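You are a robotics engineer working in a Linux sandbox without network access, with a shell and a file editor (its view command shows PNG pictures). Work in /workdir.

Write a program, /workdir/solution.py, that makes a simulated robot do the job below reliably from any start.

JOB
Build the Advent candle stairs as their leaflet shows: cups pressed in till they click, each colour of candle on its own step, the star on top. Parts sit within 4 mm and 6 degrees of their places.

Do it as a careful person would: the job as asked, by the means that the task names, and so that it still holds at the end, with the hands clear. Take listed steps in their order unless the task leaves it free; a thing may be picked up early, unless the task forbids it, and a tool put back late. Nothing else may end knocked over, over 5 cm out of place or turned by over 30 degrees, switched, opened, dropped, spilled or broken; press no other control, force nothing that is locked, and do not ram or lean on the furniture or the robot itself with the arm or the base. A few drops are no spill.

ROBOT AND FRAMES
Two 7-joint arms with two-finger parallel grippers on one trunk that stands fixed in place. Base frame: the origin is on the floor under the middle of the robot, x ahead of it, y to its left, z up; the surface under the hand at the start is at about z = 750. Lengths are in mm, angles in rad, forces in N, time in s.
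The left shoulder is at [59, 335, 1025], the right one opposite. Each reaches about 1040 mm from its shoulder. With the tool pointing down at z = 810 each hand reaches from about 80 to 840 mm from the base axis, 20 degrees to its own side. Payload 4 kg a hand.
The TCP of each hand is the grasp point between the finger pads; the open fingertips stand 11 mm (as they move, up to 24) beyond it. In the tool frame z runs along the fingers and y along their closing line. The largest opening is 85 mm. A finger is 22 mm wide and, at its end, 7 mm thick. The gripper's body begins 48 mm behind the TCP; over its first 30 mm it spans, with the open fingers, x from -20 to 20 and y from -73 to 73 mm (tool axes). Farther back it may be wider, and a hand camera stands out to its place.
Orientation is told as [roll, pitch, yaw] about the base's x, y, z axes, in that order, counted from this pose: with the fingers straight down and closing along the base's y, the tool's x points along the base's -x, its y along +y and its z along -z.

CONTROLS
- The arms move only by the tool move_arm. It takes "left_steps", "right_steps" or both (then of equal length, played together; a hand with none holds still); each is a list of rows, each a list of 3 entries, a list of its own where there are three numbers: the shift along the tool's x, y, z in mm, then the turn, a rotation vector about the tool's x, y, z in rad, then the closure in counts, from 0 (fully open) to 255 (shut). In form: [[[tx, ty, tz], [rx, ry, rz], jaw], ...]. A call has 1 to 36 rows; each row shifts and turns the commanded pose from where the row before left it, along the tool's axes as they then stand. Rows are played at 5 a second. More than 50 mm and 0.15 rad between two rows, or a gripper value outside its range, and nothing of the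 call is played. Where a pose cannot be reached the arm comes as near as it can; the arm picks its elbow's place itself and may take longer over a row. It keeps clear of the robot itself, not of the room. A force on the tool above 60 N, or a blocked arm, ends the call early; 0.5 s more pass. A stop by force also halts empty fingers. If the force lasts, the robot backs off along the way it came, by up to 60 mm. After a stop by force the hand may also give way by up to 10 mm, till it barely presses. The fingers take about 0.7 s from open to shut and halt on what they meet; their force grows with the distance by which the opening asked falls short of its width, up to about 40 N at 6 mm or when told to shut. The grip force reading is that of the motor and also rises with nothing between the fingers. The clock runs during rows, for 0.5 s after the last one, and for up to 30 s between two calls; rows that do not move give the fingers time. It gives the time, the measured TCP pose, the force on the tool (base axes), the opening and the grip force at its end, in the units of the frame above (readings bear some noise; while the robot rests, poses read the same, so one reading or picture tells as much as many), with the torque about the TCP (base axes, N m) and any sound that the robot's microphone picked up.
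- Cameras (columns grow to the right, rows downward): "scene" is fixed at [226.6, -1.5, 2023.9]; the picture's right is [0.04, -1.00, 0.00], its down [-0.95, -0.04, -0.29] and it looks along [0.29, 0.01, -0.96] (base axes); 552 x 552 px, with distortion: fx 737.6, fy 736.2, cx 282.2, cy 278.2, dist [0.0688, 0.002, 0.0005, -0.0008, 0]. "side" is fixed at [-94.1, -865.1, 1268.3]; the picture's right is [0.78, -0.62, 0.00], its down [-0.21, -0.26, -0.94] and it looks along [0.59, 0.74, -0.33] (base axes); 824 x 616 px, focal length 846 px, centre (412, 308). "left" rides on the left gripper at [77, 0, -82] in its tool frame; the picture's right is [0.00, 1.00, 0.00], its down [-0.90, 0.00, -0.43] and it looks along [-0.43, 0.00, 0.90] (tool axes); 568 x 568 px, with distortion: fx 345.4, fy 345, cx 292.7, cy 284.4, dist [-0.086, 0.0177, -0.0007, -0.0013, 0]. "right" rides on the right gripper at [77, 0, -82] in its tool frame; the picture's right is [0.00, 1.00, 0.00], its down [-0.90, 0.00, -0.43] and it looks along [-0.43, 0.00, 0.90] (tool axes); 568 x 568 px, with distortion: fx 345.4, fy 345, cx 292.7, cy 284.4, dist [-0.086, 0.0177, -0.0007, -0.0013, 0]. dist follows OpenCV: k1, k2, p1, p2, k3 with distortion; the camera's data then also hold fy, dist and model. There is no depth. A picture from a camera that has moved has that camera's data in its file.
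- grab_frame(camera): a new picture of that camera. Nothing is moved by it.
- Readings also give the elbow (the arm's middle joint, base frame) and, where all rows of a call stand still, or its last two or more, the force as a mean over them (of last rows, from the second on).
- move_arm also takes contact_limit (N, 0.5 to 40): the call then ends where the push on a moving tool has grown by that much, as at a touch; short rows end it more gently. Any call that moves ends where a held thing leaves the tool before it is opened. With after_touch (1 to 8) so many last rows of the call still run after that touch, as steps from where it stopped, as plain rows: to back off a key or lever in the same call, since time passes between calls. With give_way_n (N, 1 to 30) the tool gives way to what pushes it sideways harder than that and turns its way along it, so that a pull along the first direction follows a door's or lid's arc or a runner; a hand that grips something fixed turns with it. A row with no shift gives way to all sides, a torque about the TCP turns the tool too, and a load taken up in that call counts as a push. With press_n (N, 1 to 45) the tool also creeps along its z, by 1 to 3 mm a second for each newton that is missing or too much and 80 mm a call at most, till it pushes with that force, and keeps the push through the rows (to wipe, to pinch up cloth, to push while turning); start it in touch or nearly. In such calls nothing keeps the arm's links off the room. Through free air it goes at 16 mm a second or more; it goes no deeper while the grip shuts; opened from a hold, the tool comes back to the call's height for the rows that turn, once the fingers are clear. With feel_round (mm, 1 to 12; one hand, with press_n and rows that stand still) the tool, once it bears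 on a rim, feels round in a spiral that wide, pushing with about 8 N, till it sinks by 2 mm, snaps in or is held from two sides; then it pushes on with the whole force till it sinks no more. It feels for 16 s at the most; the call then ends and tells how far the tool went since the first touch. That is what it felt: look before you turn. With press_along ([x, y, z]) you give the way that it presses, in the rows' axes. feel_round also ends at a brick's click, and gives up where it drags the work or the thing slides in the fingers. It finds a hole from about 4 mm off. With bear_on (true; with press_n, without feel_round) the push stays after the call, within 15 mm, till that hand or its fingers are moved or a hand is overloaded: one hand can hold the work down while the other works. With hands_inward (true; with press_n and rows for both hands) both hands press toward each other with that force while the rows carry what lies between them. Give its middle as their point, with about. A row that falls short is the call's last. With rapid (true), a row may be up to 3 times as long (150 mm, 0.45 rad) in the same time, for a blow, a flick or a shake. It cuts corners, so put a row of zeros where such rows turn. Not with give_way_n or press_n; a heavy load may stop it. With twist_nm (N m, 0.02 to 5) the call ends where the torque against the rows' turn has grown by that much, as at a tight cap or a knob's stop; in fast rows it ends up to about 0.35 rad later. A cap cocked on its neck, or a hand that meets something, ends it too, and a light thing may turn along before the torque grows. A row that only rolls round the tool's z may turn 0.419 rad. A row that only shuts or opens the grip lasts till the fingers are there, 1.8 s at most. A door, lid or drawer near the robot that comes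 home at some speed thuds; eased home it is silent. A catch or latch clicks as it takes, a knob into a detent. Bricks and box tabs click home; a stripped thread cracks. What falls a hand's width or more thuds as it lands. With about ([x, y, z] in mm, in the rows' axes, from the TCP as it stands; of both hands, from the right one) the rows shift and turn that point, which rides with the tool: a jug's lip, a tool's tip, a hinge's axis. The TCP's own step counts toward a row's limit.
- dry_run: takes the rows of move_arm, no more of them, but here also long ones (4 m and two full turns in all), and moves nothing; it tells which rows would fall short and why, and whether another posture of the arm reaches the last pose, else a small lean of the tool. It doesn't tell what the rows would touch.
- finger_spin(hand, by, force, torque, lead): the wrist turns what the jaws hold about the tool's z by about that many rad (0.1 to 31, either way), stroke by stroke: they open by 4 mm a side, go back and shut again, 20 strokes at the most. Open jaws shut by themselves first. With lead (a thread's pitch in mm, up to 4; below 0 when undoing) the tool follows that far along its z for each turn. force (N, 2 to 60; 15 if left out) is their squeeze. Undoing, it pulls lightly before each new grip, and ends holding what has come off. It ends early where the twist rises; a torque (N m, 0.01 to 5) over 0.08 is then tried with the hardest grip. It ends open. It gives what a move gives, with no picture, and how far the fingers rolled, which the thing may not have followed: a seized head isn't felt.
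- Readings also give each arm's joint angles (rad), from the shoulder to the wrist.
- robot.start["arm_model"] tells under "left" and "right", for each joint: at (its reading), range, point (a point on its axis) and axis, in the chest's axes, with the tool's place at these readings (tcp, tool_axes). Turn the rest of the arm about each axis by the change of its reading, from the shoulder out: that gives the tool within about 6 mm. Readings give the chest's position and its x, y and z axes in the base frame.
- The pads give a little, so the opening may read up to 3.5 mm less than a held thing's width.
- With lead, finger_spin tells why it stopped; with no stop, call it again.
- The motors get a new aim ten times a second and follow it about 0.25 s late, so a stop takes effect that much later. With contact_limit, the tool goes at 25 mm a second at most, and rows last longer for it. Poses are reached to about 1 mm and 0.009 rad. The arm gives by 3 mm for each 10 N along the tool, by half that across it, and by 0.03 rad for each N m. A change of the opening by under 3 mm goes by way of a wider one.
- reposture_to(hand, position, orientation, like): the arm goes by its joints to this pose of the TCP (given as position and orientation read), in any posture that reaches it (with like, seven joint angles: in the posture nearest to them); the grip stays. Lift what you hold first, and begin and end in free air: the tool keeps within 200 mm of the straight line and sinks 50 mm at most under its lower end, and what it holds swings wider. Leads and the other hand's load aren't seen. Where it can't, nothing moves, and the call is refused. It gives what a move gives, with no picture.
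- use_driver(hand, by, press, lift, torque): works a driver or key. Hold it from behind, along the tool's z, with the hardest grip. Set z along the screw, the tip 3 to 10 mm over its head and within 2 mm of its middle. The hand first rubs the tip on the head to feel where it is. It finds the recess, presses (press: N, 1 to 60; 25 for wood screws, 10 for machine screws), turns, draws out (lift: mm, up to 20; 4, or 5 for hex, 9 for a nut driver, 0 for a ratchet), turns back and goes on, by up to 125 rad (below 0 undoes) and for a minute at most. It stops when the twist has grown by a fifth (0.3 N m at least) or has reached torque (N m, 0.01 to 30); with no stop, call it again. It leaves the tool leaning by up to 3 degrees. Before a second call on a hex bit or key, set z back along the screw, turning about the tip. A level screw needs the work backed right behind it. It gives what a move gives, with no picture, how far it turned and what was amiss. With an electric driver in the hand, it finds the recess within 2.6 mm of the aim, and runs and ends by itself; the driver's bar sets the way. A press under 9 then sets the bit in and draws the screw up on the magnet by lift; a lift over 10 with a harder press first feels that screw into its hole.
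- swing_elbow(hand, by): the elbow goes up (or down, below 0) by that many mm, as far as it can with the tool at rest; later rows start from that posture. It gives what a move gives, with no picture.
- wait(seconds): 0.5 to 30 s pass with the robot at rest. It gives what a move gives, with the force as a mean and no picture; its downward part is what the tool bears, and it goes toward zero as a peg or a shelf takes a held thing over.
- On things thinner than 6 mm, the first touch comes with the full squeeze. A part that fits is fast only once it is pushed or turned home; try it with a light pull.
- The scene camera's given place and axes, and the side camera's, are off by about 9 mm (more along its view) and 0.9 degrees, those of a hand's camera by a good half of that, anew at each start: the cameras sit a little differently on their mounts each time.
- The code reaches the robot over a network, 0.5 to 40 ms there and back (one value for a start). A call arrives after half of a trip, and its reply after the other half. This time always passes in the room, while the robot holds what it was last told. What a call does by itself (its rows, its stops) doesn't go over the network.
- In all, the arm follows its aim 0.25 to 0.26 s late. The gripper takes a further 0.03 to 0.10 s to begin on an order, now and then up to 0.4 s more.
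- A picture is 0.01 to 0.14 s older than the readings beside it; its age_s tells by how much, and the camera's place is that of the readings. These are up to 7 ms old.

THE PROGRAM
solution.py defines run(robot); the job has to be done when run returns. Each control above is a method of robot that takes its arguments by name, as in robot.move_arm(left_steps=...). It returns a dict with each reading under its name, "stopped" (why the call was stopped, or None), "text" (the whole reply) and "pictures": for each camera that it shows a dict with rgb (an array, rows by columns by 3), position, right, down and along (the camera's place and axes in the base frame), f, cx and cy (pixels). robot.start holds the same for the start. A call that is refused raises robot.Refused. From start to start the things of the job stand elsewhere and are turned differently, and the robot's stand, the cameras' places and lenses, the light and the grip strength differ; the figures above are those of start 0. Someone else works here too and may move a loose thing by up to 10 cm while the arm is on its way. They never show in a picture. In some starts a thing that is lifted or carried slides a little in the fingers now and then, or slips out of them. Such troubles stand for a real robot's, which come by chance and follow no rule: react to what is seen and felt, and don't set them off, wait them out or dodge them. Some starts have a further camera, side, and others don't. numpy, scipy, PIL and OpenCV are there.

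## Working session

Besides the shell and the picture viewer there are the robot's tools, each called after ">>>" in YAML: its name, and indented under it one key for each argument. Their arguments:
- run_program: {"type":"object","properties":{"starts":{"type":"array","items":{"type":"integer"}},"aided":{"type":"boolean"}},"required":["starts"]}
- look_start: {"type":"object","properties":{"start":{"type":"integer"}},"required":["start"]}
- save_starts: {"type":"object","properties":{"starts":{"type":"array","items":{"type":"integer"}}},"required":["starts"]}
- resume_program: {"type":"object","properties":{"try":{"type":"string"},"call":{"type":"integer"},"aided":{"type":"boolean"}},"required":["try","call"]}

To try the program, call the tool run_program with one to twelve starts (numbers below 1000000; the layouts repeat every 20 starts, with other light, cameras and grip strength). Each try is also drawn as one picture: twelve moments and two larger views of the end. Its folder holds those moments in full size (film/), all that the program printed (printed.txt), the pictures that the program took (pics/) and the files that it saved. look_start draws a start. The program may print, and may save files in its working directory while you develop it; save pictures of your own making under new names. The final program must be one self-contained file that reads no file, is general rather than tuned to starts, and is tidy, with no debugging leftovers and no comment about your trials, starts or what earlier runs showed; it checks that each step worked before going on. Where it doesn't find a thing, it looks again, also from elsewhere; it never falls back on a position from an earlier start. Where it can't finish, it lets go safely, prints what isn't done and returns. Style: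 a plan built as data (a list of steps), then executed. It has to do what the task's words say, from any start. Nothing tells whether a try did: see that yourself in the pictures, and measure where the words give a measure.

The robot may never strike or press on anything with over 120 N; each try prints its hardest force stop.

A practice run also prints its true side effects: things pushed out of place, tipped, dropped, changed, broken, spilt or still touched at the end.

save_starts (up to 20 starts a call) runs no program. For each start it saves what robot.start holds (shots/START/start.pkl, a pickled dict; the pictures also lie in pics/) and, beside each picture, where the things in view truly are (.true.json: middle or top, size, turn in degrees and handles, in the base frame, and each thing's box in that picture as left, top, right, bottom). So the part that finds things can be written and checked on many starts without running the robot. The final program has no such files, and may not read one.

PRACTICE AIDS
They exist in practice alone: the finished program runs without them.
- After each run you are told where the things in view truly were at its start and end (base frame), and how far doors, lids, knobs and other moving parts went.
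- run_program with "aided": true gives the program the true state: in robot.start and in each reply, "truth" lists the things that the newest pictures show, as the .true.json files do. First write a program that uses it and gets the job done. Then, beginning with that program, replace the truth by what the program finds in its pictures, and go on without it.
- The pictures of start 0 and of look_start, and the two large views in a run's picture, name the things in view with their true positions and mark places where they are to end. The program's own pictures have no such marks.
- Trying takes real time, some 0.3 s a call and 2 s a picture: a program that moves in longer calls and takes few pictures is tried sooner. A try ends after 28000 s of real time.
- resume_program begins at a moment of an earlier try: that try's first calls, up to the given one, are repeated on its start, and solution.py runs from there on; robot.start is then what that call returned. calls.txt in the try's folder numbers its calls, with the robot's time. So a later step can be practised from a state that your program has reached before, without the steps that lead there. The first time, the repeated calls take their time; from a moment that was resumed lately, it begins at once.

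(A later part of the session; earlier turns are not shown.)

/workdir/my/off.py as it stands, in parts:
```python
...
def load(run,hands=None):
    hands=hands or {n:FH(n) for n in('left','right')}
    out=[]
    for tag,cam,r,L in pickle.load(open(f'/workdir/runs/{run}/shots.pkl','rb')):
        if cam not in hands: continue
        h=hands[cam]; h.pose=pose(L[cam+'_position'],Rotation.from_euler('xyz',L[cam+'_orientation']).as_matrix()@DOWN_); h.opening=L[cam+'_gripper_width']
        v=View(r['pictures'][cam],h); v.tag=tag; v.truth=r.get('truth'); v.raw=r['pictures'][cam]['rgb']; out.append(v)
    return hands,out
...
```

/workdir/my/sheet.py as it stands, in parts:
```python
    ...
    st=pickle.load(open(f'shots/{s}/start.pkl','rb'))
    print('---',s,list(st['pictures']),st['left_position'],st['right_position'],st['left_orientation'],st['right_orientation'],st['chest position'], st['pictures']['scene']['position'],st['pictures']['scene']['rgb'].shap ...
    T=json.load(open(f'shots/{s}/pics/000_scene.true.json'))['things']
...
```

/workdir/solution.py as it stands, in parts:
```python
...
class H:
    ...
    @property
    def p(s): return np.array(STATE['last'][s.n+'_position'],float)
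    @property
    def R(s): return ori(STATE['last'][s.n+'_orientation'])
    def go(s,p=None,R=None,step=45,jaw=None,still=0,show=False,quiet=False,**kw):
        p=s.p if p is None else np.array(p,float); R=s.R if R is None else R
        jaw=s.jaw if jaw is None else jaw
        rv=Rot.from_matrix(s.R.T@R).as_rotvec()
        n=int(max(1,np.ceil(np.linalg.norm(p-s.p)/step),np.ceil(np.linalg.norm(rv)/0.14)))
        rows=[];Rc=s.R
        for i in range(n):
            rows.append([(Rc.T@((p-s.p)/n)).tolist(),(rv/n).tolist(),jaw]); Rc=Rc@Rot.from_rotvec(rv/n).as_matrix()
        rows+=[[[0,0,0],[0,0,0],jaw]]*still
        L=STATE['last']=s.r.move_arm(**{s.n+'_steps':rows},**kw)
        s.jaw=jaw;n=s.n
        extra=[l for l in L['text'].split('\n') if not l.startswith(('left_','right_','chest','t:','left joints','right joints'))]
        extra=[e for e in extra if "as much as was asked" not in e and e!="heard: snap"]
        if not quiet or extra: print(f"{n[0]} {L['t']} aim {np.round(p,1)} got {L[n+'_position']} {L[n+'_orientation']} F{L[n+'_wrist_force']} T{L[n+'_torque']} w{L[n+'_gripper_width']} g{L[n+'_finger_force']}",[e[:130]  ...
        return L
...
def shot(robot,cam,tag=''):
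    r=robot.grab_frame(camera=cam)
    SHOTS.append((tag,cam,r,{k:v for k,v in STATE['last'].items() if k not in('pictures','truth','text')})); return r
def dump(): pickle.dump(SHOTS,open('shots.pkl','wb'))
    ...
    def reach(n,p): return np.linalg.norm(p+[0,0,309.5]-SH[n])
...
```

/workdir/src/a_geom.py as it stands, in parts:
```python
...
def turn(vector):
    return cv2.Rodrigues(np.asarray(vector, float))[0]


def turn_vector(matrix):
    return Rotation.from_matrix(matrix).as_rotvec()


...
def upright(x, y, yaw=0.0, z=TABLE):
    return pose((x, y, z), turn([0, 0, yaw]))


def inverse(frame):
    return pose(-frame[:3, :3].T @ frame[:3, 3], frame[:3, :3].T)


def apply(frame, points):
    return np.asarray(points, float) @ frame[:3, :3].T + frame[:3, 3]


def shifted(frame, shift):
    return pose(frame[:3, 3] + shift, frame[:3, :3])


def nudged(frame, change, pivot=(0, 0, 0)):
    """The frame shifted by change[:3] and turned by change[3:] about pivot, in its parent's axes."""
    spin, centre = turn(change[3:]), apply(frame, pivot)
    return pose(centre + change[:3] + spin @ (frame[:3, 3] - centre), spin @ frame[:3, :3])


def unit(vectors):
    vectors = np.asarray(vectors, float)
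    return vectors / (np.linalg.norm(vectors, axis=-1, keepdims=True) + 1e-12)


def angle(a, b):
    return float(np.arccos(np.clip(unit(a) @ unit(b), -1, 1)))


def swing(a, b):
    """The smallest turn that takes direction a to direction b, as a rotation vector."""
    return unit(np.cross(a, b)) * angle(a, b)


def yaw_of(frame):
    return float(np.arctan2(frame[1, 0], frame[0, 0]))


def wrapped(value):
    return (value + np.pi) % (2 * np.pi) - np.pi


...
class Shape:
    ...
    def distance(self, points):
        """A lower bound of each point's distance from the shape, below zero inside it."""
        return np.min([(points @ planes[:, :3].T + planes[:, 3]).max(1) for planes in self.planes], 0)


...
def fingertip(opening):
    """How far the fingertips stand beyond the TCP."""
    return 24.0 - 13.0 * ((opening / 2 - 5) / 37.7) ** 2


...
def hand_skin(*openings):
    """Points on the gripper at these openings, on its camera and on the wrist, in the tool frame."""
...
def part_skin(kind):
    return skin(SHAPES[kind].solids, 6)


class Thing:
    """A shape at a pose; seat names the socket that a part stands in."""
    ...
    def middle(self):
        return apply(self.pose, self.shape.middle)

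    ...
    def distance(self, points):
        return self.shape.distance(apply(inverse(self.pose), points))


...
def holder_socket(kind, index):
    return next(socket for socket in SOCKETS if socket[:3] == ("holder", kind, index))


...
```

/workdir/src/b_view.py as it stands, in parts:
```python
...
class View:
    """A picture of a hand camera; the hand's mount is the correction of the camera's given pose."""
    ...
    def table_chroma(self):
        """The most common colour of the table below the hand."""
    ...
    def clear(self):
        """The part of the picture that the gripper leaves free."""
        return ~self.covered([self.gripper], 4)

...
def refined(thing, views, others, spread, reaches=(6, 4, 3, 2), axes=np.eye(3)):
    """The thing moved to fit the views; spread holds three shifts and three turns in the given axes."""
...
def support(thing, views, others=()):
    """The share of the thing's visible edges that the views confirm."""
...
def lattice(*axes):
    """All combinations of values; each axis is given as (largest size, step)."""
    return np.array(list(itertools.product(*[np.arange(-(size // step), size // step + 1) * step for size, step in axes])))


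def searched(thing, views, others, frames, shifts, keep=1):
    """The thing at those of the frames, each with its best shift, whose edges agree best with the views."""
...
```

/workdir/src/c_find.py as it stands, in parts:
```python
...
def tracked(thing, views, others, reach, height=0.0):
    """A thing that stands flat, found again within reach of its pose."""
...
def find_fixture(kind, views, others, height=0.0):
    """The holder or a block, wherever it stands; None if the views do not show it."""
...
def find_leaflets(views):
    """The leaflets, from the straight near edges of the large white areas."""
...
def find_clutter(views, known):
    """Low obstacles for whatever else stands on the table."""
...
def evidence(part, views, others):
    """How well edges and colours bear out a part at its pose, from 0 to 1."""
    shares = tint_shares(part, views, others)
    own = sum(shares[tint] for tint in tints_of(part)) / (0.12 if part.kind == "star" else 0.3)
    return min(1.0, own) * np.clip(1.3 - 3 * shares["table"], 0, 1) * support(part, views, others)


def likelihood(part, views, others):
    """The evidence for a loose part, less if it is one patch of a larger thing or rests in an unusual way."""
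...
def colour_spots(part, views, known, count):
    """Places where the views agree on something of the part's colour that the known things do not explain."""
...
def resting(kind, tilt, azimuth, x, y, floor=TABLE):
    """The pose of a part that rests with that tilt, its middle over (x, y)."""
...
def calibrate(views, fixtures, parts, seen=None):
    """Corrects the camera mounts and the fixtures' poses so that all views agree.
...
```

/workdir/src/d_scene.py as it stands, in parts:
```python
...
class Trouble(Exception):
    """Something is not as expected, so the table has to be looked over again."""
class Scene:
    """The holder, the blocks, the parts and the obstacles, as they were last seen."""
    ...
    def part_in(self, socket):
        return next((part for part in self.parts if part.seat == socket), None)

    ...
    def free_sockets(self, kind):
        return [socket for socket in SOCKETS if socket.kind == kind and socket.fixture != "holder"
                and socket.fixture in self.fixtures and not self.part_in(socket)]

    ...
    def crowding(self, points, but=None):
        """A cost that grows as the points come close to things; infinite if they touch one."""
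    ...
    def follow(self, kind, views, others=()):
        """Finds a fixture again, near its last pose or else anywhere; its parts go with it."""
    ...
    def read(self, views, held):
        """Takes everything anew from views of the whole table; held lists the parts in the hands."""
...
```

```bash
cd /workdir; cat > src/e_arm.py <<'E'


# ---------------------------------------------------------------- the arms

DOWN = np.diag([-1.0, 1.0, -1.0])
ELBOW_UP = [-0.5, 0.4, -1.2, 1.5, 0.4, 1.6, 2.4]
JAW_COUNTS = {0.4: 255, 9.0: 230, 25.1: 180, 45.2: 120, 65.0: 60, 85.3: 0}
WIDE = 85.0


def tool_pose(x, y, z, yaw):
    return upright(x, y, yaw, z) @ pose(axes=DOWN)


def lean_and_yaw(tool):
    """The tool's orientation as a yaw with the fingers down, followed by a lean (a rotation vector)."""
    lean = swing(-UP, tool[:3, 2])
    return lean, yaw_of(turn(-lean) @ tool[:3, :3] @ DOWN)


def rows_along(start, path, jaw, stride, sweep):
    """The rows that lead through the poses of a path, each within stride mm and sweep rad."""
    rows = []
    for goal in path:
        shift, spin = goal[:3, 3] - start[:3, 3], turn_vector(start[:3, :3].T @ goal[:3, :3])
        count = 1 + int(max(np.linalg.norm(shift) / stride, np.linalg.norm(spin) / sweep))
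        for index in range(count):
            axes = start[:3, :3] @ turn(spin * index / count)
            rows.append([(axes.T @ shift / count).tolist(), (spin / count).tolist(), jaw])
        start = goal
    return rows


class Hand:
    """An arm with its gripper and camera; load is the part that it holds, posed in the tool frame."""

    def __init__(self, robot, name, readings):
        self.robot, self.name, self.readings = robot, name, readings
        self.side = 1 if name == "left" else -1
        model = readings["arm_model"][name]
        chest = pose(readings["chest position"], np.transpose(readings["chest axes"]))
        joints = apply(chest, [*model["point"][1::2], model["tcp"]])
        self.shoulder = joints[0]
        self.upper_arm, self.forearm, self.length = np.linalg.norm(np.diff(joints, axis=0), axis=1)
        self.mount, self.table_chroma = pose(), None
        self.jaw, self.load, self.grip, self.heard_click = 0, None, None, False

    @property
    def pose(self):
        axes = Rotation.from_euler("xyz", self.readings[self.name + "_orientation"]).as_matrix()
        return pose(self.readings[self.name + "_position"], axes @ DOWN)

    @property
    def opening(self):
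        return self.readings[self.name + "_gripper_width"]

    @property
    def held(self):
        """The load where it is now, in a list that is empty if there is none."""
        return [self.load.at(self.pose @ self.load.pose)] if self.load else []

    def station(self, x, y, z, yaw):
        """A pose with the fingers down, given for the left hand and mirrored for the right."""
        return tool_pose(x, self.side * y, z, self.side * yaw)

    def wrist(self, tool):
        """The arm's stretch, the wrist's bend and its roll (0 to 2 pi) at a tool pose, with the elbow up."""
        span = tool[:3, 3] - self.length * tool[:3, 2] - self.shoulder
        stretch, along = np.linalg.norm(span), unit(span)
        back = (stretch ** 2 + self.forearm ** 2 - self.upper_arm ** 2) / (2 * stretch)
        rise = turn(-0.3 * self.side * along) @ unit(UP - along * along[2])
        elbow = tool[:3, :3].T @ (np.sqrt(max(self.forearm ** 2 - back ** 2, 0)) * rise - back * along)
        return stretch, angle(elbow, -UP), np.arctan2(elbow[1], elbow[0]) % (2 * np.pi)

    def strain(self, tool):
        """A cost that grows towards the arm's limits; infinite beyond them."""
        stretch, bend, roll = self.wrist(tool)
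        margins = np.array([(self.upper_arm + self.forearm - 12 - stretch) / 70, (stretch - 265) / 70,
                            (bend - 0.25) / 0.4, (2.0 - bend) / 0.2, (np.pi - 0.25 - abs(roll - np.pi)) / 0.4])
        return np.inf if margins.min() < 0 else 3 * (np.maximum(1 - margins, 0) ** 2).sum() + stretch / 300

    def winding(self, tool):
        """The tool's yaw, counted so that turning from one such yaw to another keeps off the wrist's stop."""
        roll = self.wrist(tool)[2]
        if np.allclose(tool, self.pose):
            roll = np.pi - self.side * self.readings[self.name + "_joint angles"][6]
        span = tool[:3, 3] - self.length * tool[:3, 2] - self.shoulder
        about = np.arctan2(span[1], span[0]) + roll
        return about + wrapped(lean_and_yaw(tool)[1] - about)

    def reaches(self, path):
        rows = rows_along(self.pose, path, self.jaw, 400, 1.0)[:36]
        return "every row is in reach" in self.robot.dry_run(**{self.name + "_steps": rows})["text"]

    def note(self, reply):
        self.readings.update(reply)
        self.heard_click |= any(line.startswith("heard") and ("snap" in line or "click" in line)
                                for line in reply["text"].splitlines())
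        if self.load and self.opening < self.grip.width - 5:
            kind, self.load = self.load.kind, None
            raise Trouble(f"the {kind} has slipped out of the {self.name} hand")

    def play(self, rows, **options):
        """Plays rows in as many calls as they need; tells whether they were stopped."""
        for first in range(0, len(rows), 36):
            self.note(self.robot.move_arm(**{self.name + "_steps": rows[first:first + 36]}, **options))
            if self.readings["stopped"]:
                return True
        return False

    def move(self, path, stride=45):
        """Follows a path through free air and comes to rest."""
        rows = rows_along(self.pose, [*path, path[-1]], self.jaw, stride, 0.14)
        if self.play(rows) or np.linalg.norm((self.pose - path[-1])[:3, 3]) > 12:
            raise Trouble(f"the {self.name} hand did not get where it was sent")

    def feel(self, goal, force, stride):
        """Moves to the goal unless it meets that force; tells whether it did."""
        return self.play(rows_along(self.pose, [goal], self.jaw, stride, 0.05), contact_limit=force)

    def settle(self, goal, point=(0, 0, 0)):
        """Corrects a pose that is nearly reached, above all at one point of the tool."""
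        for attempt in range(4):
            error = apply(goal, point) - apply(self.pose, point)
            askew = np.linalg.norm(turn_vector(goal[:3, :3].T @ self.pose[:3, :3])) > 0.012
            if np.linalg.norm(error * [1, 1, 0.4]) < 0.3 and not askew:
                break
            self.move([goal if attempt == 0 or askew else shifted(self.pose, error)], 10)

    def set_opening(self, opening):
        self.jaw = round(np.interp(opening, list(JAW_COUNTS), list(JAW_COUNTS.values())))

    def work_fingers(self, opening):
        self.set_opening(opening)
        self.play([[[0, 0, 0], [0, 0, 0], self.jaw]] * 4)

    def straighten(self, goal):
        """Goes to a high pose by the joints, into the posture that the planning assumes."""
        orientation = Rotation.from_matrix(goal[:3, :3] @ DOWN).as_euler("xyz")
        self.note(self.robot.reposture_to(hand=self.name, position=goal[:3, 3].tolist(),
                                          orientation=orientation.tolist(), like=ELBOW_UP))

    def look(self):
        view = View(self.robot.grab_frame(camera=self.name)["pictures"][self.name], self)
        if self.table_chroma is None:
            self.table_chroma = view.table_chroma()
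        return view
E
cat > src/f_plan.py <<'E'


# ---------------------------------------------------------------- planning a move of a part

# A way to hold a part: the pads meet its axis at height, depth behind their tips; the tool is
# rolled about that axis and leans about its closing line.
Grip = namedtuple("Grip", "width opening height depth roll lean cost")
# Where a part is to go: its pose there, the socket if there is one, and how the part is turned in it.
Goal = namedtuple("Goal", "pose socket turn")
Transfer = namedtuple("Transfer", "cost hand grip stance hold goal")


def grips(kind, rough):
    """The ways to hold a part; rough ones serve only to turn it over."""
    for lean in np.radians(np.arange(-90, 91, 7.5)):
        cost = 4 * lean ** 2 + 2 * max(0.0, lean - 0.3)
        if kind == "cup":
            yield Grip(26, 44, 17.4 + 8 * np.cos(lean) + 11 * abs(np.sin(lean)), 8, 0, lean, cost)
            if rough and abs(lean) < 0.9:
                yield Grip(38, 54, 15.4, 8, 0, np.pi + lean, cost + 6)
        elif kind == "candle":
            for height, opening in itertools.product((70, 55, 40) if abs(lean) > 0.8 else (70,), (36, 27)):
                yield Grip(20, opening, height, 18, 0, lean, cost + (70 - height) / 10 + (36 - opening) / 5)
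        else:
            yield Grip(12, 30, 68, 18, 0, lean, cost)
            yield Grip(57, 70, 67.3, 10, np.pi / 2, lean, cost + 5)


def stances(part):
    """The poses that describe a part equally well; a round part that is tilted gets a level y axis."""
    frame, count = part.pose, 2
    if part.kind != "star" and np.sin(part.tilt) < 0.1:
        count = 24
    elif part.kind != "star":
        across = unit(np.cross(UP, frame[:3, 2]))
        frame = pose(frame[:3, 3], np.c_[np.cross(across, frame[:3, 2]), across, frame[:3, 2]])
    return [frame @ upright(0, 0, 2 * np.pi * index / count, 0) for index in range(count)]


def grasp_pose(kind, stance, grip):
    """The tool's pose for a grip, raised so that the fingertips stay above what the part rests on."""
    tip = fingertip(grip.width)
    axes = turn([0, 0, grip.roll]) @ turn([0, grip.lean, 0]) @ DOWN
    tool = stance @ pose((0, 0, grip.height), axes) @ pose((0, 0, grip.depth - tip))
    floor = apply(stance, np.vstack(SHAPES[kind].solids))[:, 2].min()
    lowest = apply(tool, box((-11, 11), (-grip.width / 2, grip.width / 2), (tip,)))[:, 2].min()
    return shifted(tool, UP * max(0.0, floor + 1.5 - lowest))


def socket_goals(scene, sockets):
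    return [Goal(scene.seat(socket) @ upright(0, 0, yaw, 0), socket, yaw) for socket in sockets
            for yaw in np.linspace(0, 2 * np.pi, 2 if socket.kind == "star" else 24, endpoint=False)]


def table_goals(scene, part, tilt):
    """A part's poses with that tilt at the two roomiest places of the table in front of the robot."""
    places = lattice((90, 30), (360, 30), (0, 1)) + [400, 0, TABLE + 10]
    room = np.min([thing.distance(places) for thing in scene.known(part) + scene.clutter], 0)
    merit = np.minimum(room, 110) - 0.1 * np.linalg.norm(places - part.middle, axis=1)
    first = places[merit.argmax()]
    second = places[np.where(np.linalg.norm(places - first, axis=1) > 120, merit, -np.inf).argmax()]
    return [Goal(resting(part.kind, tilt, azimuth, x, y) @ upright(0, 0, roll, 0), None, 0)
            for x, y, _ in (first, second) for azimuth in np.arange(12) * np.pi / 6 for roll in (0, np.pi)]


def body(opening, load=None):
    """Points on the hand and on its load, in the tool frame."""
    points = hand_skin(round(opening))
    return np.vstack([points, apply(load.pose, part_skin(load.kind))]) if load else points


def raised(scene, tool, points):
    """The tool's pose, lifted until the points that ride with it pass over everything but the leaflets."""
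    return shifted(tool, UP * max(0.0, scene.level - apply(tool, points)[:, 2].min()))


def route(scene, hand, start, goal, points):
    """The poses of a way that goes straight up, then across, and ends raised above the goal."""
    def gap(tool):
        return min([leaflet.distance(apply(tool, points)).min() for leaflet in scene.leaflets], default=np.inf)

    first, last = raised(scene, start, points), raised(scene, goal, points)
    ends = [np.r_[tool[:3, 3], lean_and_yaw(tool)[0], hand.winding(at)] for tool, at in ((first, start), (last, last))]
    change = ends[1] - ends[0]
    count = 1 + int(max(np.linalg.norm(change[:3]) / 90, np.linalg.norm(change[3:]) / 0.4))
    wanted = min(30, gap(first), gap(last))
    path = [first]
    for values in np.linspace(*ends, count + 1)[1:-1]:
        tool = raised(scene, pose(values[:3], turn(values[3:6]) @ turn(values[6] * UP) @ DOWN), points)
        while gap(tool) < wanted and tool[0, 3] > 300:
            tool = shifted(tool, [-10, 0, 0])
        path.append(tool)
    return path + [last]


class Planner:
    """Chooses the hand, the grip and the turn at either end of a part's move."""

    def __init__(self, scene, hands, part):
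        self.scene, self.hands, self.part = scene, hands, part
        self.crowdings = {}

    def cost_at(self, hand, tool, openings, load):
        """The cost of coming down to a pose with a load, or of lifting it from there."""
        cost = 4 * angle(tool[:3, 2], -UP) ** 2 + hand.strain(tool)
        if cost < np.inf:
            cost += hand.strain(raised(self.scene, tool, body(openings[0], load)))
        if cost < np.inf:
            key = (openings, tool.round(2).tobytes())
            if key not in self.crowdings:
                self.crowdings[key] = self.scene.crowding(apply(tool, hand_skin(*openings)), self.part)
            cost += self.crowdings[key]
        return cost

    def placings(self, hand, grip, hold, goals):
        """The goals that the hand can serve, as (cost, goal, the tool's winding), the best first."""
        options = []
        for goal in goals:
            tool = goal.pose @ inverse(hold)
            cost = self.cost_at(hand, tool, (grip.width, grip.width + 10), self.part.at(hold))
            if cost < np.inf:
                options.append((cost, goal, hand.winding(tool)))
        return sorted(options, key=lambda option: option[0])

    def transfers(self, goals):
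        """Ways to pick the part up and bring it to one of the goals, the best first."""
        found, kind = [], self.part.kind
        for grip in sorted(grips(kind, goals[0].socket is None), key=lambda grip: grip.cost):
            if len(found) > 10 and grip.cost + 5 > found[10].cost:
                break
            for hand in self.hands:
                placings = {}
                for stance in stances(self.part):
                    tool = grasp_pose(kind, stance, grip)
                    hold = inverse(tool) @ stance
                    cost = grip.cost + self.cost_at(hand, tool, (grip.width, grip.opening), self.part.at(hold))
                    key = (hold.round(1) + 0).tobytes()
                    if cost < np.inf and key not in placings:
                        placings[key] = self.placings(hand, grip, hold, goals)
                    if cost < np.inf and placings[key]:
                        winding = hand.winding(tool)
                        extra, goal = min(((other + 0.3 * abs(there - winding), goal) for other, goal, there in placings[key]),
                                          key=lambda option: option[0])
                        found.append(Transfer(cost + extra, hand, grip, stance, hold, goal))
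            found.sort(key=lambda transfer: transfer.cost)
        return found

    def path(self, transfer):
        """The whole way of a transfer, from where the hand is."""
        hand, grip = transfer.hand, transfer.grip
        pick, place = (frame @ inverse(transfer.hold) for frame in (transfer.stance, transfer.goal.pose))
        return [*route(self.scene, hand, hand.pose, pick, body(grip.opening)), pick,
                *route(self.scene, hand, pick, place, body(grip.width, self.part.at(transfer.hold))), place]
E
cat > src/g_job.py <<'E'


# ---------------------------------------------------------------- the job

# Poses of the left hand as (x, y, z, yaw); the right hand takes their mirror images.
PARKED = (360, 400, 1100, 0.5)
OVERVIEW = [(370, 300, 1120, 0.3), (370, 90, 1120, 0.0), (530, 200, 1100, 0.1)]
FURTHER_VIEWS = [(330, 500, 1100, 1.1), (560, 440, 1080, 1.6), (560, 40, 1080, 1.3), (330, 130, 1080, 2.2)]
ROUND_THE_HOLDER = [(-10, 60, 980, 0.0), (-50, 70, 930, 1.0), (-60, 70, 950, 2.0)]
# Sideways offsets at which a part is tried in its socket, one after the other.
PROBES = [(0, 0), (0, 0), (1.3, 0), (-1.3, 0), (0, 1.3), (0, -1.3)]
TOUCH = 4.0
PRESS = {"cup": 22.0, "candle": 8.0, "star": 10.0}
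ATTEMPTS = 8


def describe(step):
    kind, colour, index = step
    return f"{colour + ' ' if colour else ''}{kind} on step {index + 1}"


class Job:
    def __init__(self, robot):
        readings = dict(robot.start)
        self.robot, self.scene = robot, Scene()
        self.hands = [Hand(robot, name, readings) for name in ("left", "right")]
        self.calibrated, self.in_doubt = False, True

    # ------------------------------------------------------------ getting about

    def travel(self, hand, goal, opening=None):
        """Goes to the safe height above the goal; an empty hand takes the opening on its way."""
        points = body(opening or hand.opening, hand.load)
        path = route(self.scene, hand, hand.pose, goal, points)
        if path[0][2, 3] > hand.pose[2, 3] + 3:
            hand.move([shifted(hand.pose, min(24, path[0][2, 3] - hand.pose[2, 3]) * UP), path[0]], 22)
        if opening and not hand.load:
            hand.set_opening(opening)
        hand.move(path[1:])

    def park(self, hand):
        home = hand.station(*PARKED)
        if np.linalg.norm((hand.pose - home)[:3, 3]) > 15:
            self.travel(hand, home, WIDE)

    def make_way_for(self, hand):
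        self.park(next(other for other in self.hands if other is not hand))

    def back_off(self):
        """Brings both hands up and aside, in their usual posture."""
        for hand in sorted(self.hands, key=lambda hand: hand.pose[2, 3]):
            hand.play(rows_along(hand.pose, [raised(self.scene, hand.pose, body(hand.opening, hand.load))], hand.jaw, 20, 1))
            home = hand.station(*PARKED)
            if hand.reaches(route(self.scene, hand, hand.pose, home, body(hand.opening, hand.load))):
                self.park(hand)
            else:
                high = shifted(hand.pose, [min(0, 450 - hand.pose[0, 3]), 0, max(0, 1090 - hand.pose[2, 3])])
                hand.play(rows_along(hand.pose, [high], hand.jaw, 45, 1))
            hand.straighten(home)

    # ------------------------------------------------------------ looking

    def views_from(self, stations):
        """Pictures from the poses that stations(hand) gives, as far as they are in reach."""
        views = []
        for hand in self.hands:
            for goal in stations(hand):
                points = body(WIDE, hand.load)
                if (self.scene.crowding(apply(raised(self.scene, goal, points), points)) < 1
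                        and hand.reaches(route(self.scene, hand, hand.pose, goal, points))):
                    self.make_way_for(hand)
                    self.travel(hand, goal, WIDE)
                    views.append(hand.look())
            self.park(hand)
        return views

    def calibrate_cameras(self, views):
        """Finds out how the cameras sit on the hands, from views of the holder from all round."""
        def adjust(holder, views, reach):
            seen = [(view, tracked(holder, [view], [], reach, 8)) for view in views]
            seen = [(view, alone) for view, alone in seen if support(alone, [view]) > 0.5]
            if len({view.hand for view, _ in seen}) < 2:
                raise Trouble("the holder is not in view of both hands")
            good, alone = map(list, zip(*seen))
            return calibrate(good, calibrate(good, [holder], [], alone), [])[0], good

        for hand in self.hands:
            hand.mount = pose()
        found = [(find_fixture("holder", [view], [], 5), view) for view in views[1::len(OVERVIEW)] + views[2::len(OVERVIEW)]]
        found = [(support(holder, [view]), holder) for holder, view in found if holder]
        if not found:
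            raise Trouble("the holder is not in view")
        holder = max(found, key=lambda pair: pair[0])[1]
        holder = adjust(holder.at(upright(*holder.pose[:2, 3], yaw_of(holder.pose))), views, 24)[0]
        self.scene.leaflets = find_leaflets(views)
        x, y = holder.pose[:2, 3]
        close = self.views_from(lambda hand: [hand.station(x + dx, hand.side * y + dy, z, yaw)
                                              for dx, dy, z, yaw in ROUND_THE_HOLDER])
        holder, good = adjust(holder, views + close, 8)
        if sum(view in good and support(holder, [view]) > 0.5 for view in close) < len(close) - 1:
            raise Trouble("the views of the holder do not agree")
        self.scene.fixtures, self.scene.leaflets, self.calibrated = {"holder": holder}, [], True

    def survey(self, step):
        """Looks the table over, and from further places if what the step needs is not seen."""
        self.back_off()
        views = self.views_from(lambda hand: [hand.station(*station) for station in OVERVIEW])
        if not self.calibrated:
            self.calibrate_cameras(views)
        held = [part for hand in self.hands for part in hand.held]
        self.scene.read(views, held)
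        if not self.has_all_for(step):
            views += self.views_from(lambda hand: [hand.station(*station) for station in FURTHER_VIEWS])
            self.scene.read(views, held)
        if not self.has_all_for(step):
            self.examine(Thing(step[0], pose(), step[1]), views)
        if not self.has_all_for(step):
            raise Trouble(f"what is needed for the {describe(step)} is not in view")
        self.in_doubt = False

    def examine(self, wanted, views):
        """Takes close looks at likely places, for a part that may lean on something."""
        for spot in colour_spots(wanted, views, self.scene.known(), 3):
            hand = self.hands[int(spot[1] < 0)]
            ring_round = [hand.station(spot[0] - 15 * np.cos(yaw), hand.side * spot[1] - 15 * np.sin(yaw), 0, yaw)
                          for yaw in (0.3, 1.3, 2.3, 3.3)]
            close = self.views_from(lambda other: ring_round if other is hand else [])
            known = self.scene.known()
            if len(close) > 1:
                part = max((find(wanted, spot, close, known) for find in (find_resting, find_leaning)),
                           key=lambda part: likelihood(part, close, known))
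                if likelihood(part, close, known) > 0.33:
                    self.scene.parts.append(part)
                    self.scene.clutter = find_clutter(views, self.scene.known())
                    return

    def see_again(self, hand, part):
        """Finds the part that the hand is heading for in a new picture."""
        views, scene = [hand.look()], self.scene
        if part.seat and not scene.follow(part.seat.fixture, views):
            raise Trouble(f"the {part.seat.fixture} is no longer there")
        others = scene.known(part)
        if part.seat:
            again = refined(part, views, others, [0.7, 0.7, 0.2, 0.015, 0.015, 0], (3, 2))
        else:
            again = searched(part, views, others, [part.pose], lattice((8, 1), (8, 1), (0, 1)))[0]
            again = refined(again, views, others, [2, 2, 0, 0, 0, 0.1 * np.sin(part.tilt)], (5, 3, 2))
        if evidence(again, views, others) < 0.3:
            raise Trouble(f"the {part.kind} is not where it was seen")
        part.pose = again.pose

    def see_load(self, hand, socket):
        """Finds the held part, and the fixture below it, in a new picture."""
        views, (before,) = [hand.look()], hand.held
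        axes, pinch = hand.pose[:3, :3], (0, 0, hand.grip.height)
        part = refined(before, views, [], [0.5, 0.4, 0.6, 0.008, 0.015, 0.004], (3, 2), axes)
        frames = [nudged(before.pose, np.r_[0, 0, 0, axes[:, 1] * swivel], pinch) for swivel in lattice((0.6, 0.06))[:, 0]]
        shifts = (lattice((9, 1.5), (0, 1), (14, 2)) + [0, 0, 8]) @ axes.T
        for trial in searched(before, views, [], frames, shifts, keep=2):
            trial = refined(trial, views, [], [3, 0.5, 3, 0.015, 0.08, 0.01], (5, 3, 2, 2), axes)
            if support(trial, views) > support(part, views) + 0.06:
                part = trial
        if support(part, views) > 0.25:
            hand.load = part.at(inverse(hand.pose) @ part.pose)
        if socket and not self.scene.follow(socket.fixture, views, hand.held):
            raise Trouble(f"the {socket.fixture} is no longer there")

    # ------------------------------------------------------------ handling

    def choices(self, part, socket):
        """Lists of goals for a part: its socket, or else places that bring it nearer to that."""
        yield socket_goals(self.scene, [socket])
        if self.scene.free_sockets(part.kind):
            yield socket_goals(self.scene, self.scene.free_sockets(part.kind))
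        for tilt in RESTING_TILTS[part.kind]:
            yield table_goals(self.scene, part, tilt)

    def plan_transfer(self, parts, socket):
        for part in parts:
            planner = Planner(self.scene, self.hands, part)
            for goals in self.choices(part, socket):
                for transfer in planner.transfers(goals)[:12]:
                    self.make_way_for(transfer.hand)
                    if transfer.hand.reaches(planner.path(transfer)):
                        return part, transfer
        raise Trouble(f"there is no way to take hold of a {socket.kind}")

    def plan_placing(self, hand, choices):
        planner, points = Planner(self.scene, [hand], hand.held[0]), body(hand.opening, hand.load)
        for goals in choices:
            options = planner.placings(hand, hand.grip, hand.load.pose, goals)
            options.sort(key=lambda option: option[0] + 0.3 * abs(option[2] - hand.winding(hand.pose)))
            for _, goal, _ in options[:8]:
                tool = goal.pose @ inverse(hand.load.pose)
                if hand.reaches([*route(self.scene, hand, hand.pose, tool, points), tool]):
                    return goal
        raise Trouble(f"there is no way to put the {hand.load.kind} down")

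    def pick(self, part, transfer):
        """Grips a part; tells whether it did, or found the part so far off that a new plan is needed."""
        hand, grip, planned = transfer.hand, transfer.grip, part.pose

        def stance():
            return part.pose @ inverse(planned) @ transfer.stance

        def grasp():
            return stance() @ inverse(transfer.hold)

        self.travel(hand, grasp(), grip.opening)
        self.see_again(hand, part)
        if np.linalg.norm((grasp() - transfer.stance @ inverse(transfer.hold))[:3, 3]) > 8:
            return False
        if hand.feel(shifted(grasp(), 3 * UP), TOUCH + 1, 12):
            raise Trouble(f"the hand met something on its way to the {part.kind}")
        self.see_again(hand, part)
        hand.settle(grasp(), (0, 0, fingertip(grip.width)))
        hold = inverse(hand.pose) @ stance()
        hand.work_fingers(0)
        if not -4 < hand.opening - grip.width < 2.5:
            hand.work_fingers(grip.opening)
            raise Trouble(f"the fingers did not close on the {part.kind} as they should")
        pinch, across = (0, 0, grip.height), hold[:3, :3] @ turn([0, 0, grip.roll])[:, 1]
        centring = np.r_[0, -apply(hold, pinch)[1], 0, swing(across, [0, 1, 0])]
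        hand.load, hand.grip = Thing(part.kind, nudged(hold, centring, pinch), part.colour), grip
        self.scene.parts.remove(part)
        return True

    def release(self, hand):
        """Opens the fingers and lifts the hand clear; gives the part as it was left."""
        (part,), hand.load = hand.held, None
        self.scene.parts.append(part)
        hand.work_fingers(hand.grip.width + 10)
        hand.move([shifted(hand.pose, 15 * UP), raised(self.scene, hand.pose, body(hand.opening))], 22)
        return part

    def set_down(self, hand, goal):
        tool = goal.pose @ inverse(hand.load.pose)
        self.travel(hand, tool)
        self.see_load(hand, None)
        drop = apply(hand.pose @ hand.load.pose, part_skin(hand.load.kind))[:, 2].min() - TABLE
        if not hand.feel(shifted(hand.pose, (8 - drop) * UP), TOUCH, 12):
            hand.feel(shifted(hand.pose, -25 * UP), TOUCH - 1, 1.5)
        self.release(hand)
        self.in_doubt = True

    def insert(self, hand, goal):
        """Brings the load into a socket and presses it home; tells whether it did, or needs a new plan."""
        socket = goal.socket

        def seat():
            return self.scene.seat(socket) @ upright(0, 0, goal.turn, 0)

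        def tool_at(height, offset=(0, 0)):
            return shifted(seat(), [*offset, height]) @ inverse(hand.load.pose)

        def height():
            return hand.held[0].pose[2, 3] - seat()[2, 3]

        planned = tool_at(0)
        self.travel(hand, planned)
        self.see_load(hand, socket)
        if np.linalg.norm((tool_at(0) - planned)[:3]) > 8 or angle(tool_at(0)[:3, 2], planned[:3, 2]) > 0.1:
            return False
        if hand.feel(tool_at(socket.depth + 6), TOUCH + 1, 12):
            raise Trouble(f"the {socket.kind} met something above the {socket.fixture}")
        hand.heard_click = False
        for offset in PROBES:
            self.see_load(hand, socket)
            hand.settle(tool_at(socket.depth + 3, offset), hand.load.pose[:3, 3])
            hand.feel(shifted(hand.pose, -height() * UP), TOUCH, 1.5)
            if height() < socket.depth - 4 and self.press_home(hand, socket, height):
                break
            hand.move([shifted(hand.pose, (socket.depth + 6 - height()) * UP)], 6)
        else:
            raise Trouble(f"the {socket.kind} does not go into the {socket.fixture}")
        part = self.release(hand)
        part.pose, part.seat = seat(), socket
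        self.see_again(hand, part)
        return True

    def press_home(self, hand, socket, height):
        """Pushes a part that has entered its socket all the way in; a cup in the holder has to click."""
        must_click = socket[:2] == ("holder", "cup")
        for force in (PRESS["cup"], PRESS["cup"] + 12) if must_click else (PRESS[socket.kind] / 2 + 4,):
            hand.feel(shifted(hand.pose, -(max(height(), 0) + 14) * UP), force, 1.5)
            if must_click and hand.heard_click:
                self.scene.clicked.add(socket)
                return True
        return not must_click and height() < 3

    def press_in_place(self, cup):
        """Presses home a cup that stands loosely in the holder."""
        socket = cup.seat
        cup, transfer = self.plan_transfer([cup], socket)
        if self.pick(cup, transfer):
            transfer.hand.heard_click = False
            self.press_home(transfer.hand, socket, lambda: 0)
            self.release(transfer.hand).seat = socket
            self.scene.clicked.add(socket)

    # ------------------------------------------------------------ the steps

    def candidates(self, step):
        """The parts that could serve a step; those towards the low end of the stairs come first."""
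        parts = [part for part in self.scene.parts
                 if (part.kind, part.colour) == step[:2] and not (part.seat and part.seat.fixture == "holder")]
        return sorted(parts, key=lambda part: part.middle @ self.scene.fixtures["holder"].pose[:3, 0])

    def is_done(self, step):
        kind, colour, index = step
        part = self.scene.part_in(holder_socket(kind, index))
        return bool(part) and part.colour == colour and (kind != "cup" or part.seat in self.scene.clicked)

    def has_all_for(self, step):
        return "holder" in self.scene.fixtures and bool(
            self.scene.part_in(holder_socket(step[0], step[2])) or self.candidates(step)
            or any(hand.load for hand in self.hands))

    def advance(self, step):
        """Does the next thing that brings a step nearer to being done."""
        socket = holder_socket(step[0], step[2])
        hand = next((hand for hand in self.hands if hand.load), None)
        if hand:
            (part,) = hand.held
            choices = list(self.choices(part, socket))
            goal = self.plan_placing(hand, choices if (part.kind, part.colour) == step[:2] else choices[1:])
        elif self.scene.part_in(socket) and socket.kind == "cup":
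            return self.press_in_place(self.scene.part_in(socket))
        else:
            part, transfer = self.plan_transfer(self.candidates(step), socket)
            if not self.pick(part, transfer):
                return
            hand, goal = transfer.hand, transfer.goal
        (self.insert if goal.socket else self.set_down)(hand, goal)

    def carry_out(self, step):
        """Works at a step until it is seen to be done; tells whether it is."""
        for _ in range(ATTEMPTS):
            try:
                if self.in_doubt or not self.has_all_for(step):
                    self.survey(step)
                if not self.is_done(step):
                    self.advance(step)
                if self.is_done(step) and not self.in_doubt:
                    return True
            except (Trouble, self.robot.Refused) as trouble:
                print(f"{describe(step)}: {trouble}")
                self.in_doubt = True
        return False

    def let_go(self):
        """Puts down whatever is still held, and brings the hands clear."""
        for hand in self.hands:
            try:
                if hand.load:
                    self.make_way_for(hand)
                    (part,) = hand.held
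                    tilts = RESTING_TILTS[part.kind]
                    self.set_down(hand, self.plan_placing(hand, (table_goals(self.scene, part, tilt) for tilt in tilts)))
                self.park(hand)
            except (Trouble, self.robot.Refused) as trouble:
                print(f"clearing up: {trouble}")


def run(robot):
    job = Job(robot)
    finished = all(job.carry_out(step) for step in PLAN)
    if finished:
        job.in_doubt = True
        finished = all(job.carry_out(step) for step in PLAN)
    job.let_go()
    if finished:
        print("The candle stairs are built.")
    else:
        print("Not done:", ", ".join(describe(step) for step in PLAN if not job.is_done(step)) or "the last check")
E
cat > my/dev.py <<'E'


# ======== development hooks (not part of the final program)
import pickle as _pk, time as _tm, traceback as _tb, sys as _sys
np.set_printoptions(precision=2, suppress=True, linewidth=200)
_LOG = open("log.txt", "w"); _SHOTS = []; _J = {}
def _log(*a):
    print(f"[{_J['job'].hands[0].readings['t']:6.1f}]", *a, file=_LOG, flush=True)
def _wrap(cls, name, before=None, after=None):
    f = getattr(cls, name)
    def g(self, *a, **k):
        if before: before(self, *a, **k)
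        t = _tm.process_time()
        r = f(self, *a, **k)
        if after: after(self, r, _tm.process_time() - t, *a, **k)
        return r
    setattr(cls, name, g)
_NAME = {"cup": "candle cup", "candle": "advent candle", "star": "wooden star", "holder": "stepped holder"}
def _truth(thing):
    T = [t for t in _J.get("truth") or [] if t["name"] == _NAME.get(thing.kind, thing.kind)]
    if not T: return ""
    t = min(T, key=lambda t: np.linalg.norm(np.array(t["centre"]) - thing.middle))
    return f"err {thing.middle - t['centre']} tilt {np.degrees(thing.tilt):.1f}/{t['tilt']}"
class _Robot:
    def __init__(s, r): s.r = r; s.start = r.start; s.Refused = r.Refused
    def __getattr__(s, n):
        def call(**k):
            r = getattr(s.r, n)(**k)
            if r.get("truth"): _J["truth"] = r["truth"]
            extra = [l[:150] for l in r["text"].split("\n") if not l.startswith(("left_", "right_", "chest", "t:", "left joint", "right joint")) and "as much as was asked" not in l]
            if n == "grab_frame":
                rd = _J["job"].hands[0].readings
                f = _sys._getframe(2); tag = f.f_code.co_name
                if tag == "g": tag = _sys._getframe(3).f_code.co_name
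                _SHOTS.append((tag, k["camera"], r, {a: b for a, b in rd.items() if a not in ("pictures", "truth", "text", "arm_model")}))
            elif n == "dry_run":
                if "every row is in reach" not in r["text"]: _log("  dry:", r["text"][:230].replace("\n", " | "))
            elif extra: _log("  ", n, extra)
            return r
        return call
def _feel(h, r, dt, goal, force, stride):
    _log(f"   feel {force} stop={r} left {goal[:3,3]-h.pose[:3,3]} F{h.readings[h.name+'_wrist_force']} w{h.opening}", f"bottom {h.held[0].pose[:3,3]}" if h.load else "")
_wrap(Hand, "feel", after=_feel)
_wrap(Hand, "settle", after=lambda h, r, dt, goal, point=(0,0,0): _log("   settle", apply(goal, point) - apply(h.pose, point)))
_wrap(Hand, "work_fingers", after=lambda h, r, dt, o: _log("   fingers", o, h.opening, h.readings[h.name + "_finger_force"]))
def _lastview(j, hand):
    return [_J["view"]]
_wrap(Hand, "look", after=lambda h, r, dt: _J.__setitem__("view", r))
def _again0(j, hand, part): _J["p0"] = part.pose.copy()
_wrap(Job, "see_again", _again0, lambda j, r, dt, hand, part: _log(f"  again #{len(_SHOTS)-1} {part.kind} d{(part.pose-_J['p0'])[:3,3]} ev {evidence(part,[_J['view']],j.scene.known(part)):.2f}", _truth(part), f"cpu {dt:.1f}"))
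def _load0(j, hand, s): _J["l0"] = hand.load.pose.copy(); _J["f0"] = s and j.scene.seat(s)
def _load1(j, r, dt, hand, s):
    f = s and j.scene.fixtures[s.fixture]
    _log(f"  load #{len(_SHOTS)-1} d{(hand.load.pose-_J['l0'])[:3,3]} r{np.degrees(turn_vector(hand.load.pose[:3,:3]@_J['l0'][:3,:3].T))} sup {support(hand.held[0],[_J['view']]):.2f}", _truth(hand.held[0]),
         f"| seat d{(j.scene.seat(s)-_J['f0'])[:3,3]} sup {support(f,[_J['view']],j.scene.known(f)+hand.held):.2f}" if s else "", f"cpu {dt:.1f}")
_wrap(Job, "see_load", _load0, _load1)
def _plan1(j, r, dt, parts, socket):
    p, t = r; a = t.stance @ inverse(t.hold); b = t.goal.pose @ inverse(t.hold)
    _log(f"PLAN {p.colour or p.kind} at {p.middle} tilt {np.degrees(p.tilt):.0f} -> {t.goal.socket[:3] if t.goal.socket else t.goal.pose[:3,3]} {t.hand.name} cost {t.cost:.1f} w{t.grip.width}/{t.grip.opening} h{t.grip.height:.0f} lean {np.degrees(t.grip.lean):.0f} yaw {lean_and_yaw(a)[1]:.2f}->{lean_and_yaw(b)[1]:.2f} cpu {dt:.1f}")
_wrap(Job, "plan_transfer", after=_plan1)
_wrap(Job, "plan_placing", after=lambda j, g, dt, *a: _log("PLACING", g.socket[:3] if g.socket else g.pose[:3, 3], f"cpu {dt:.1f}"))
def _read1(s, r, dt, views, held):
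    _log(f"READ {len(views)} views to #{len(_SHOTS)-1} cpu {dt:.1f} leaflets {len(s.leaflets)}", {k: (f.pose[:2, 3].round().tolist(), round(float(support(f, views, s.known(f))), 2)) for k, f in s.fixtures.items()})
    _log("    ", "; ".join(f"{p.colour or p.kind} {p.seat[:3:2] if p.seat else p.middle.round()} t{np.degrees(p.tilt):.0f} {likelihood(p, views, s.known(p)):.2f}" for p in s.parts))
_wrap(Scene, "read", after=_read1)
_wrap(Job, "calibrate_cameras", after=lambda j, r, dt, v: _log("CAL", [h.mount[:3, 3] for h in j.hands], f"cpu {dt:.1f}"))
_wrap(Job, "__init__", lambda j, r: _J.__setitem__("job", j))
_print = print
def print(*a, **k):
    _print(*a, **k)
    if "file" not in k: _log("PRINT", *a)
_run = run
def run(robot):
    try:
        _run(_Robot(robot))
    except Exception:
        _log(_tb.format_exc()); _print(_tb.format_exc()[-700:])
    finally:
        j = _J["job"]; _log("END")
        for s in _SHOTS: s[2].pop("text", None)
        _pk.dump(_SHOTS, open("shots.pkl", "wb"))
        _pk.dump({h.name: (h.mount, h.table_chroma) for h in j.hands}, open("cal.pkl", "wb"))
E
cat > my/build.sh <<'E'
#!/bin/bash
cd /workdir
if [ "$1" = final ]; then cat src/*.py > solution.py; else cat src/*.py my/dev.py ${@:2} > solution.py; fi
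python3 -m py_compile solution.py && wc -l solution.py
E
chmod +x my/build.sh; my/build.sh dev; python3 -m pyflakes solution.py 2>&1 | head; df -h /workdir | tail -1; du -sh runs
```

```text
1692 solution.py
python3.13: No module named pyflakes
/dev/vda        252G  1.9G   80G   3% /
334M	runs
```

>>> run_program:
  starts: [20]
  aided: true

```text
start 20: the program ran to its end; ended at 819 s after 463 calls; force stops 0; side effects: none; picture: runs/005_start20/film.png
truly, at the start (base frame, mm): stepped holder middle [611.0, -47.0, 786.0], turned -87.0 degrees; advent candle middle [581.0, 240.0, 808.0], turned 73.0 degrees; advent candle middle [674.0, -251.0, 808.0], turned 97.0 degrees; advent candle middle [528.0, 256.0, 808.0], turned 73.0 degrees; advent candle middle [633.0, 224.0, 808.0], turned 73.0 degrees; wooden star middle [594.0, -261.0, 808.0], turned -83.0 degrees; candle cup middle [659.0, 132.0, 768.0], turned -110.0 degrees; candle cup middle [431.0, 216.0, 768.0], turned -176.0 degrees; candle cup middle [399.0, -35.0, 768.0], turned -101.0 degrees; candle cup middle [464.0, -234.0, 768.0], turned -142.0 degrees; star block middle [634.0, -256.0, 765.0], turned -83.0 degrees; candle block middle [581.0, 240.0, 765.0], turned -107.0 degrees; mould seal middle [590.0, -440.0, 770.0], turned 90.0 degrees; cup block middle [460.0, -30.0, 761.0], turned -90.0 degrees; seal rest middle [590.0, -440.0, 761.0], turned 90.0 degrees; lower mould half middle [490.0, -480.0, 770.0], turned 90.0 degrees
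truly, at the end (base frame, mm): stepped holder middle [611.0, -47.0, 786.0], turned -87.0 degrees; advent candle middle [606.0, 49.0, 828.0], turned 78.0 degrees; advent candle middle [617.0, 14.0, 836.0], turned 109.0 degrees; advent candle middle [611.0, -47.0, 852.0], turned 78.0 degrees; advent candle middle [613.0, -95.0, 864.0], turned 63.0 degrees; wooden star middle [616.0, -143.0, 850.0], turned -87.0 degrees; candle cup middle [608.0, 1.0, 792.0], turned -121.0 degrees; candle cup middle [606.0, 49.0, 780.0], turned -174.0 degrees; candle cup middle [611.0, -47.0, 804.0], turned -23.0 degrees; candle cup middle [613.0, -95.0, 816.0], turned -138.0 degrees; lower mould half middle [490.0, -480.0, 770.0], turned 90.0 degrees; red tape gun middle [558.0, 437.0, 779.0], turned 5.0 degrees; upper mould half middle [470.0, -600.0, 774.0], turned 90.0 degrees; mould seal middle [590.0, -440.0, 770.0], turned 90.0 degrees; seal rest middle [590.0, -440.0, 761.0], turned 90.0 degrees; candle block middle [581.0, 240.0, 765.0], turned -107.0 degrees
truly, parts that move: brown carton right bottom flap turns from 90 (shut) to 0 (open) degrees: -0 at the start, -0 to -0 on the way, -0 at the end; brown carton back bottom flap turns from 90 (shut) to 0 (open) degrees: 0 at the start, 0 to 0 on the way, 0 at the end; brown carton right wall turns from 90 (shut) to 0 (open) degrees: 2 at the start, 2 to 2 on the way, 2 at the end; brown carton right top flap turns from 90 (shut) to 0 (open) degrees: -0 at the start, -0 to -0 on the way, -0 at the end; brown carton back wall turns from 90 (shut) to 0 (open) degrees: 178 at the start, 178 to 178 on the way, 178 at the end
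cup on step 2: the left hand did not get where it was sent
cup on step 4: the right hand did not get where it was sent
yellow candle on step 2: there is no way to take hold of a candle
yellow candle on step 2: there is no way to take hold of a candle
yellow candle on step 2: there is no way to take hold of a candle
The candle stairs are built.
```

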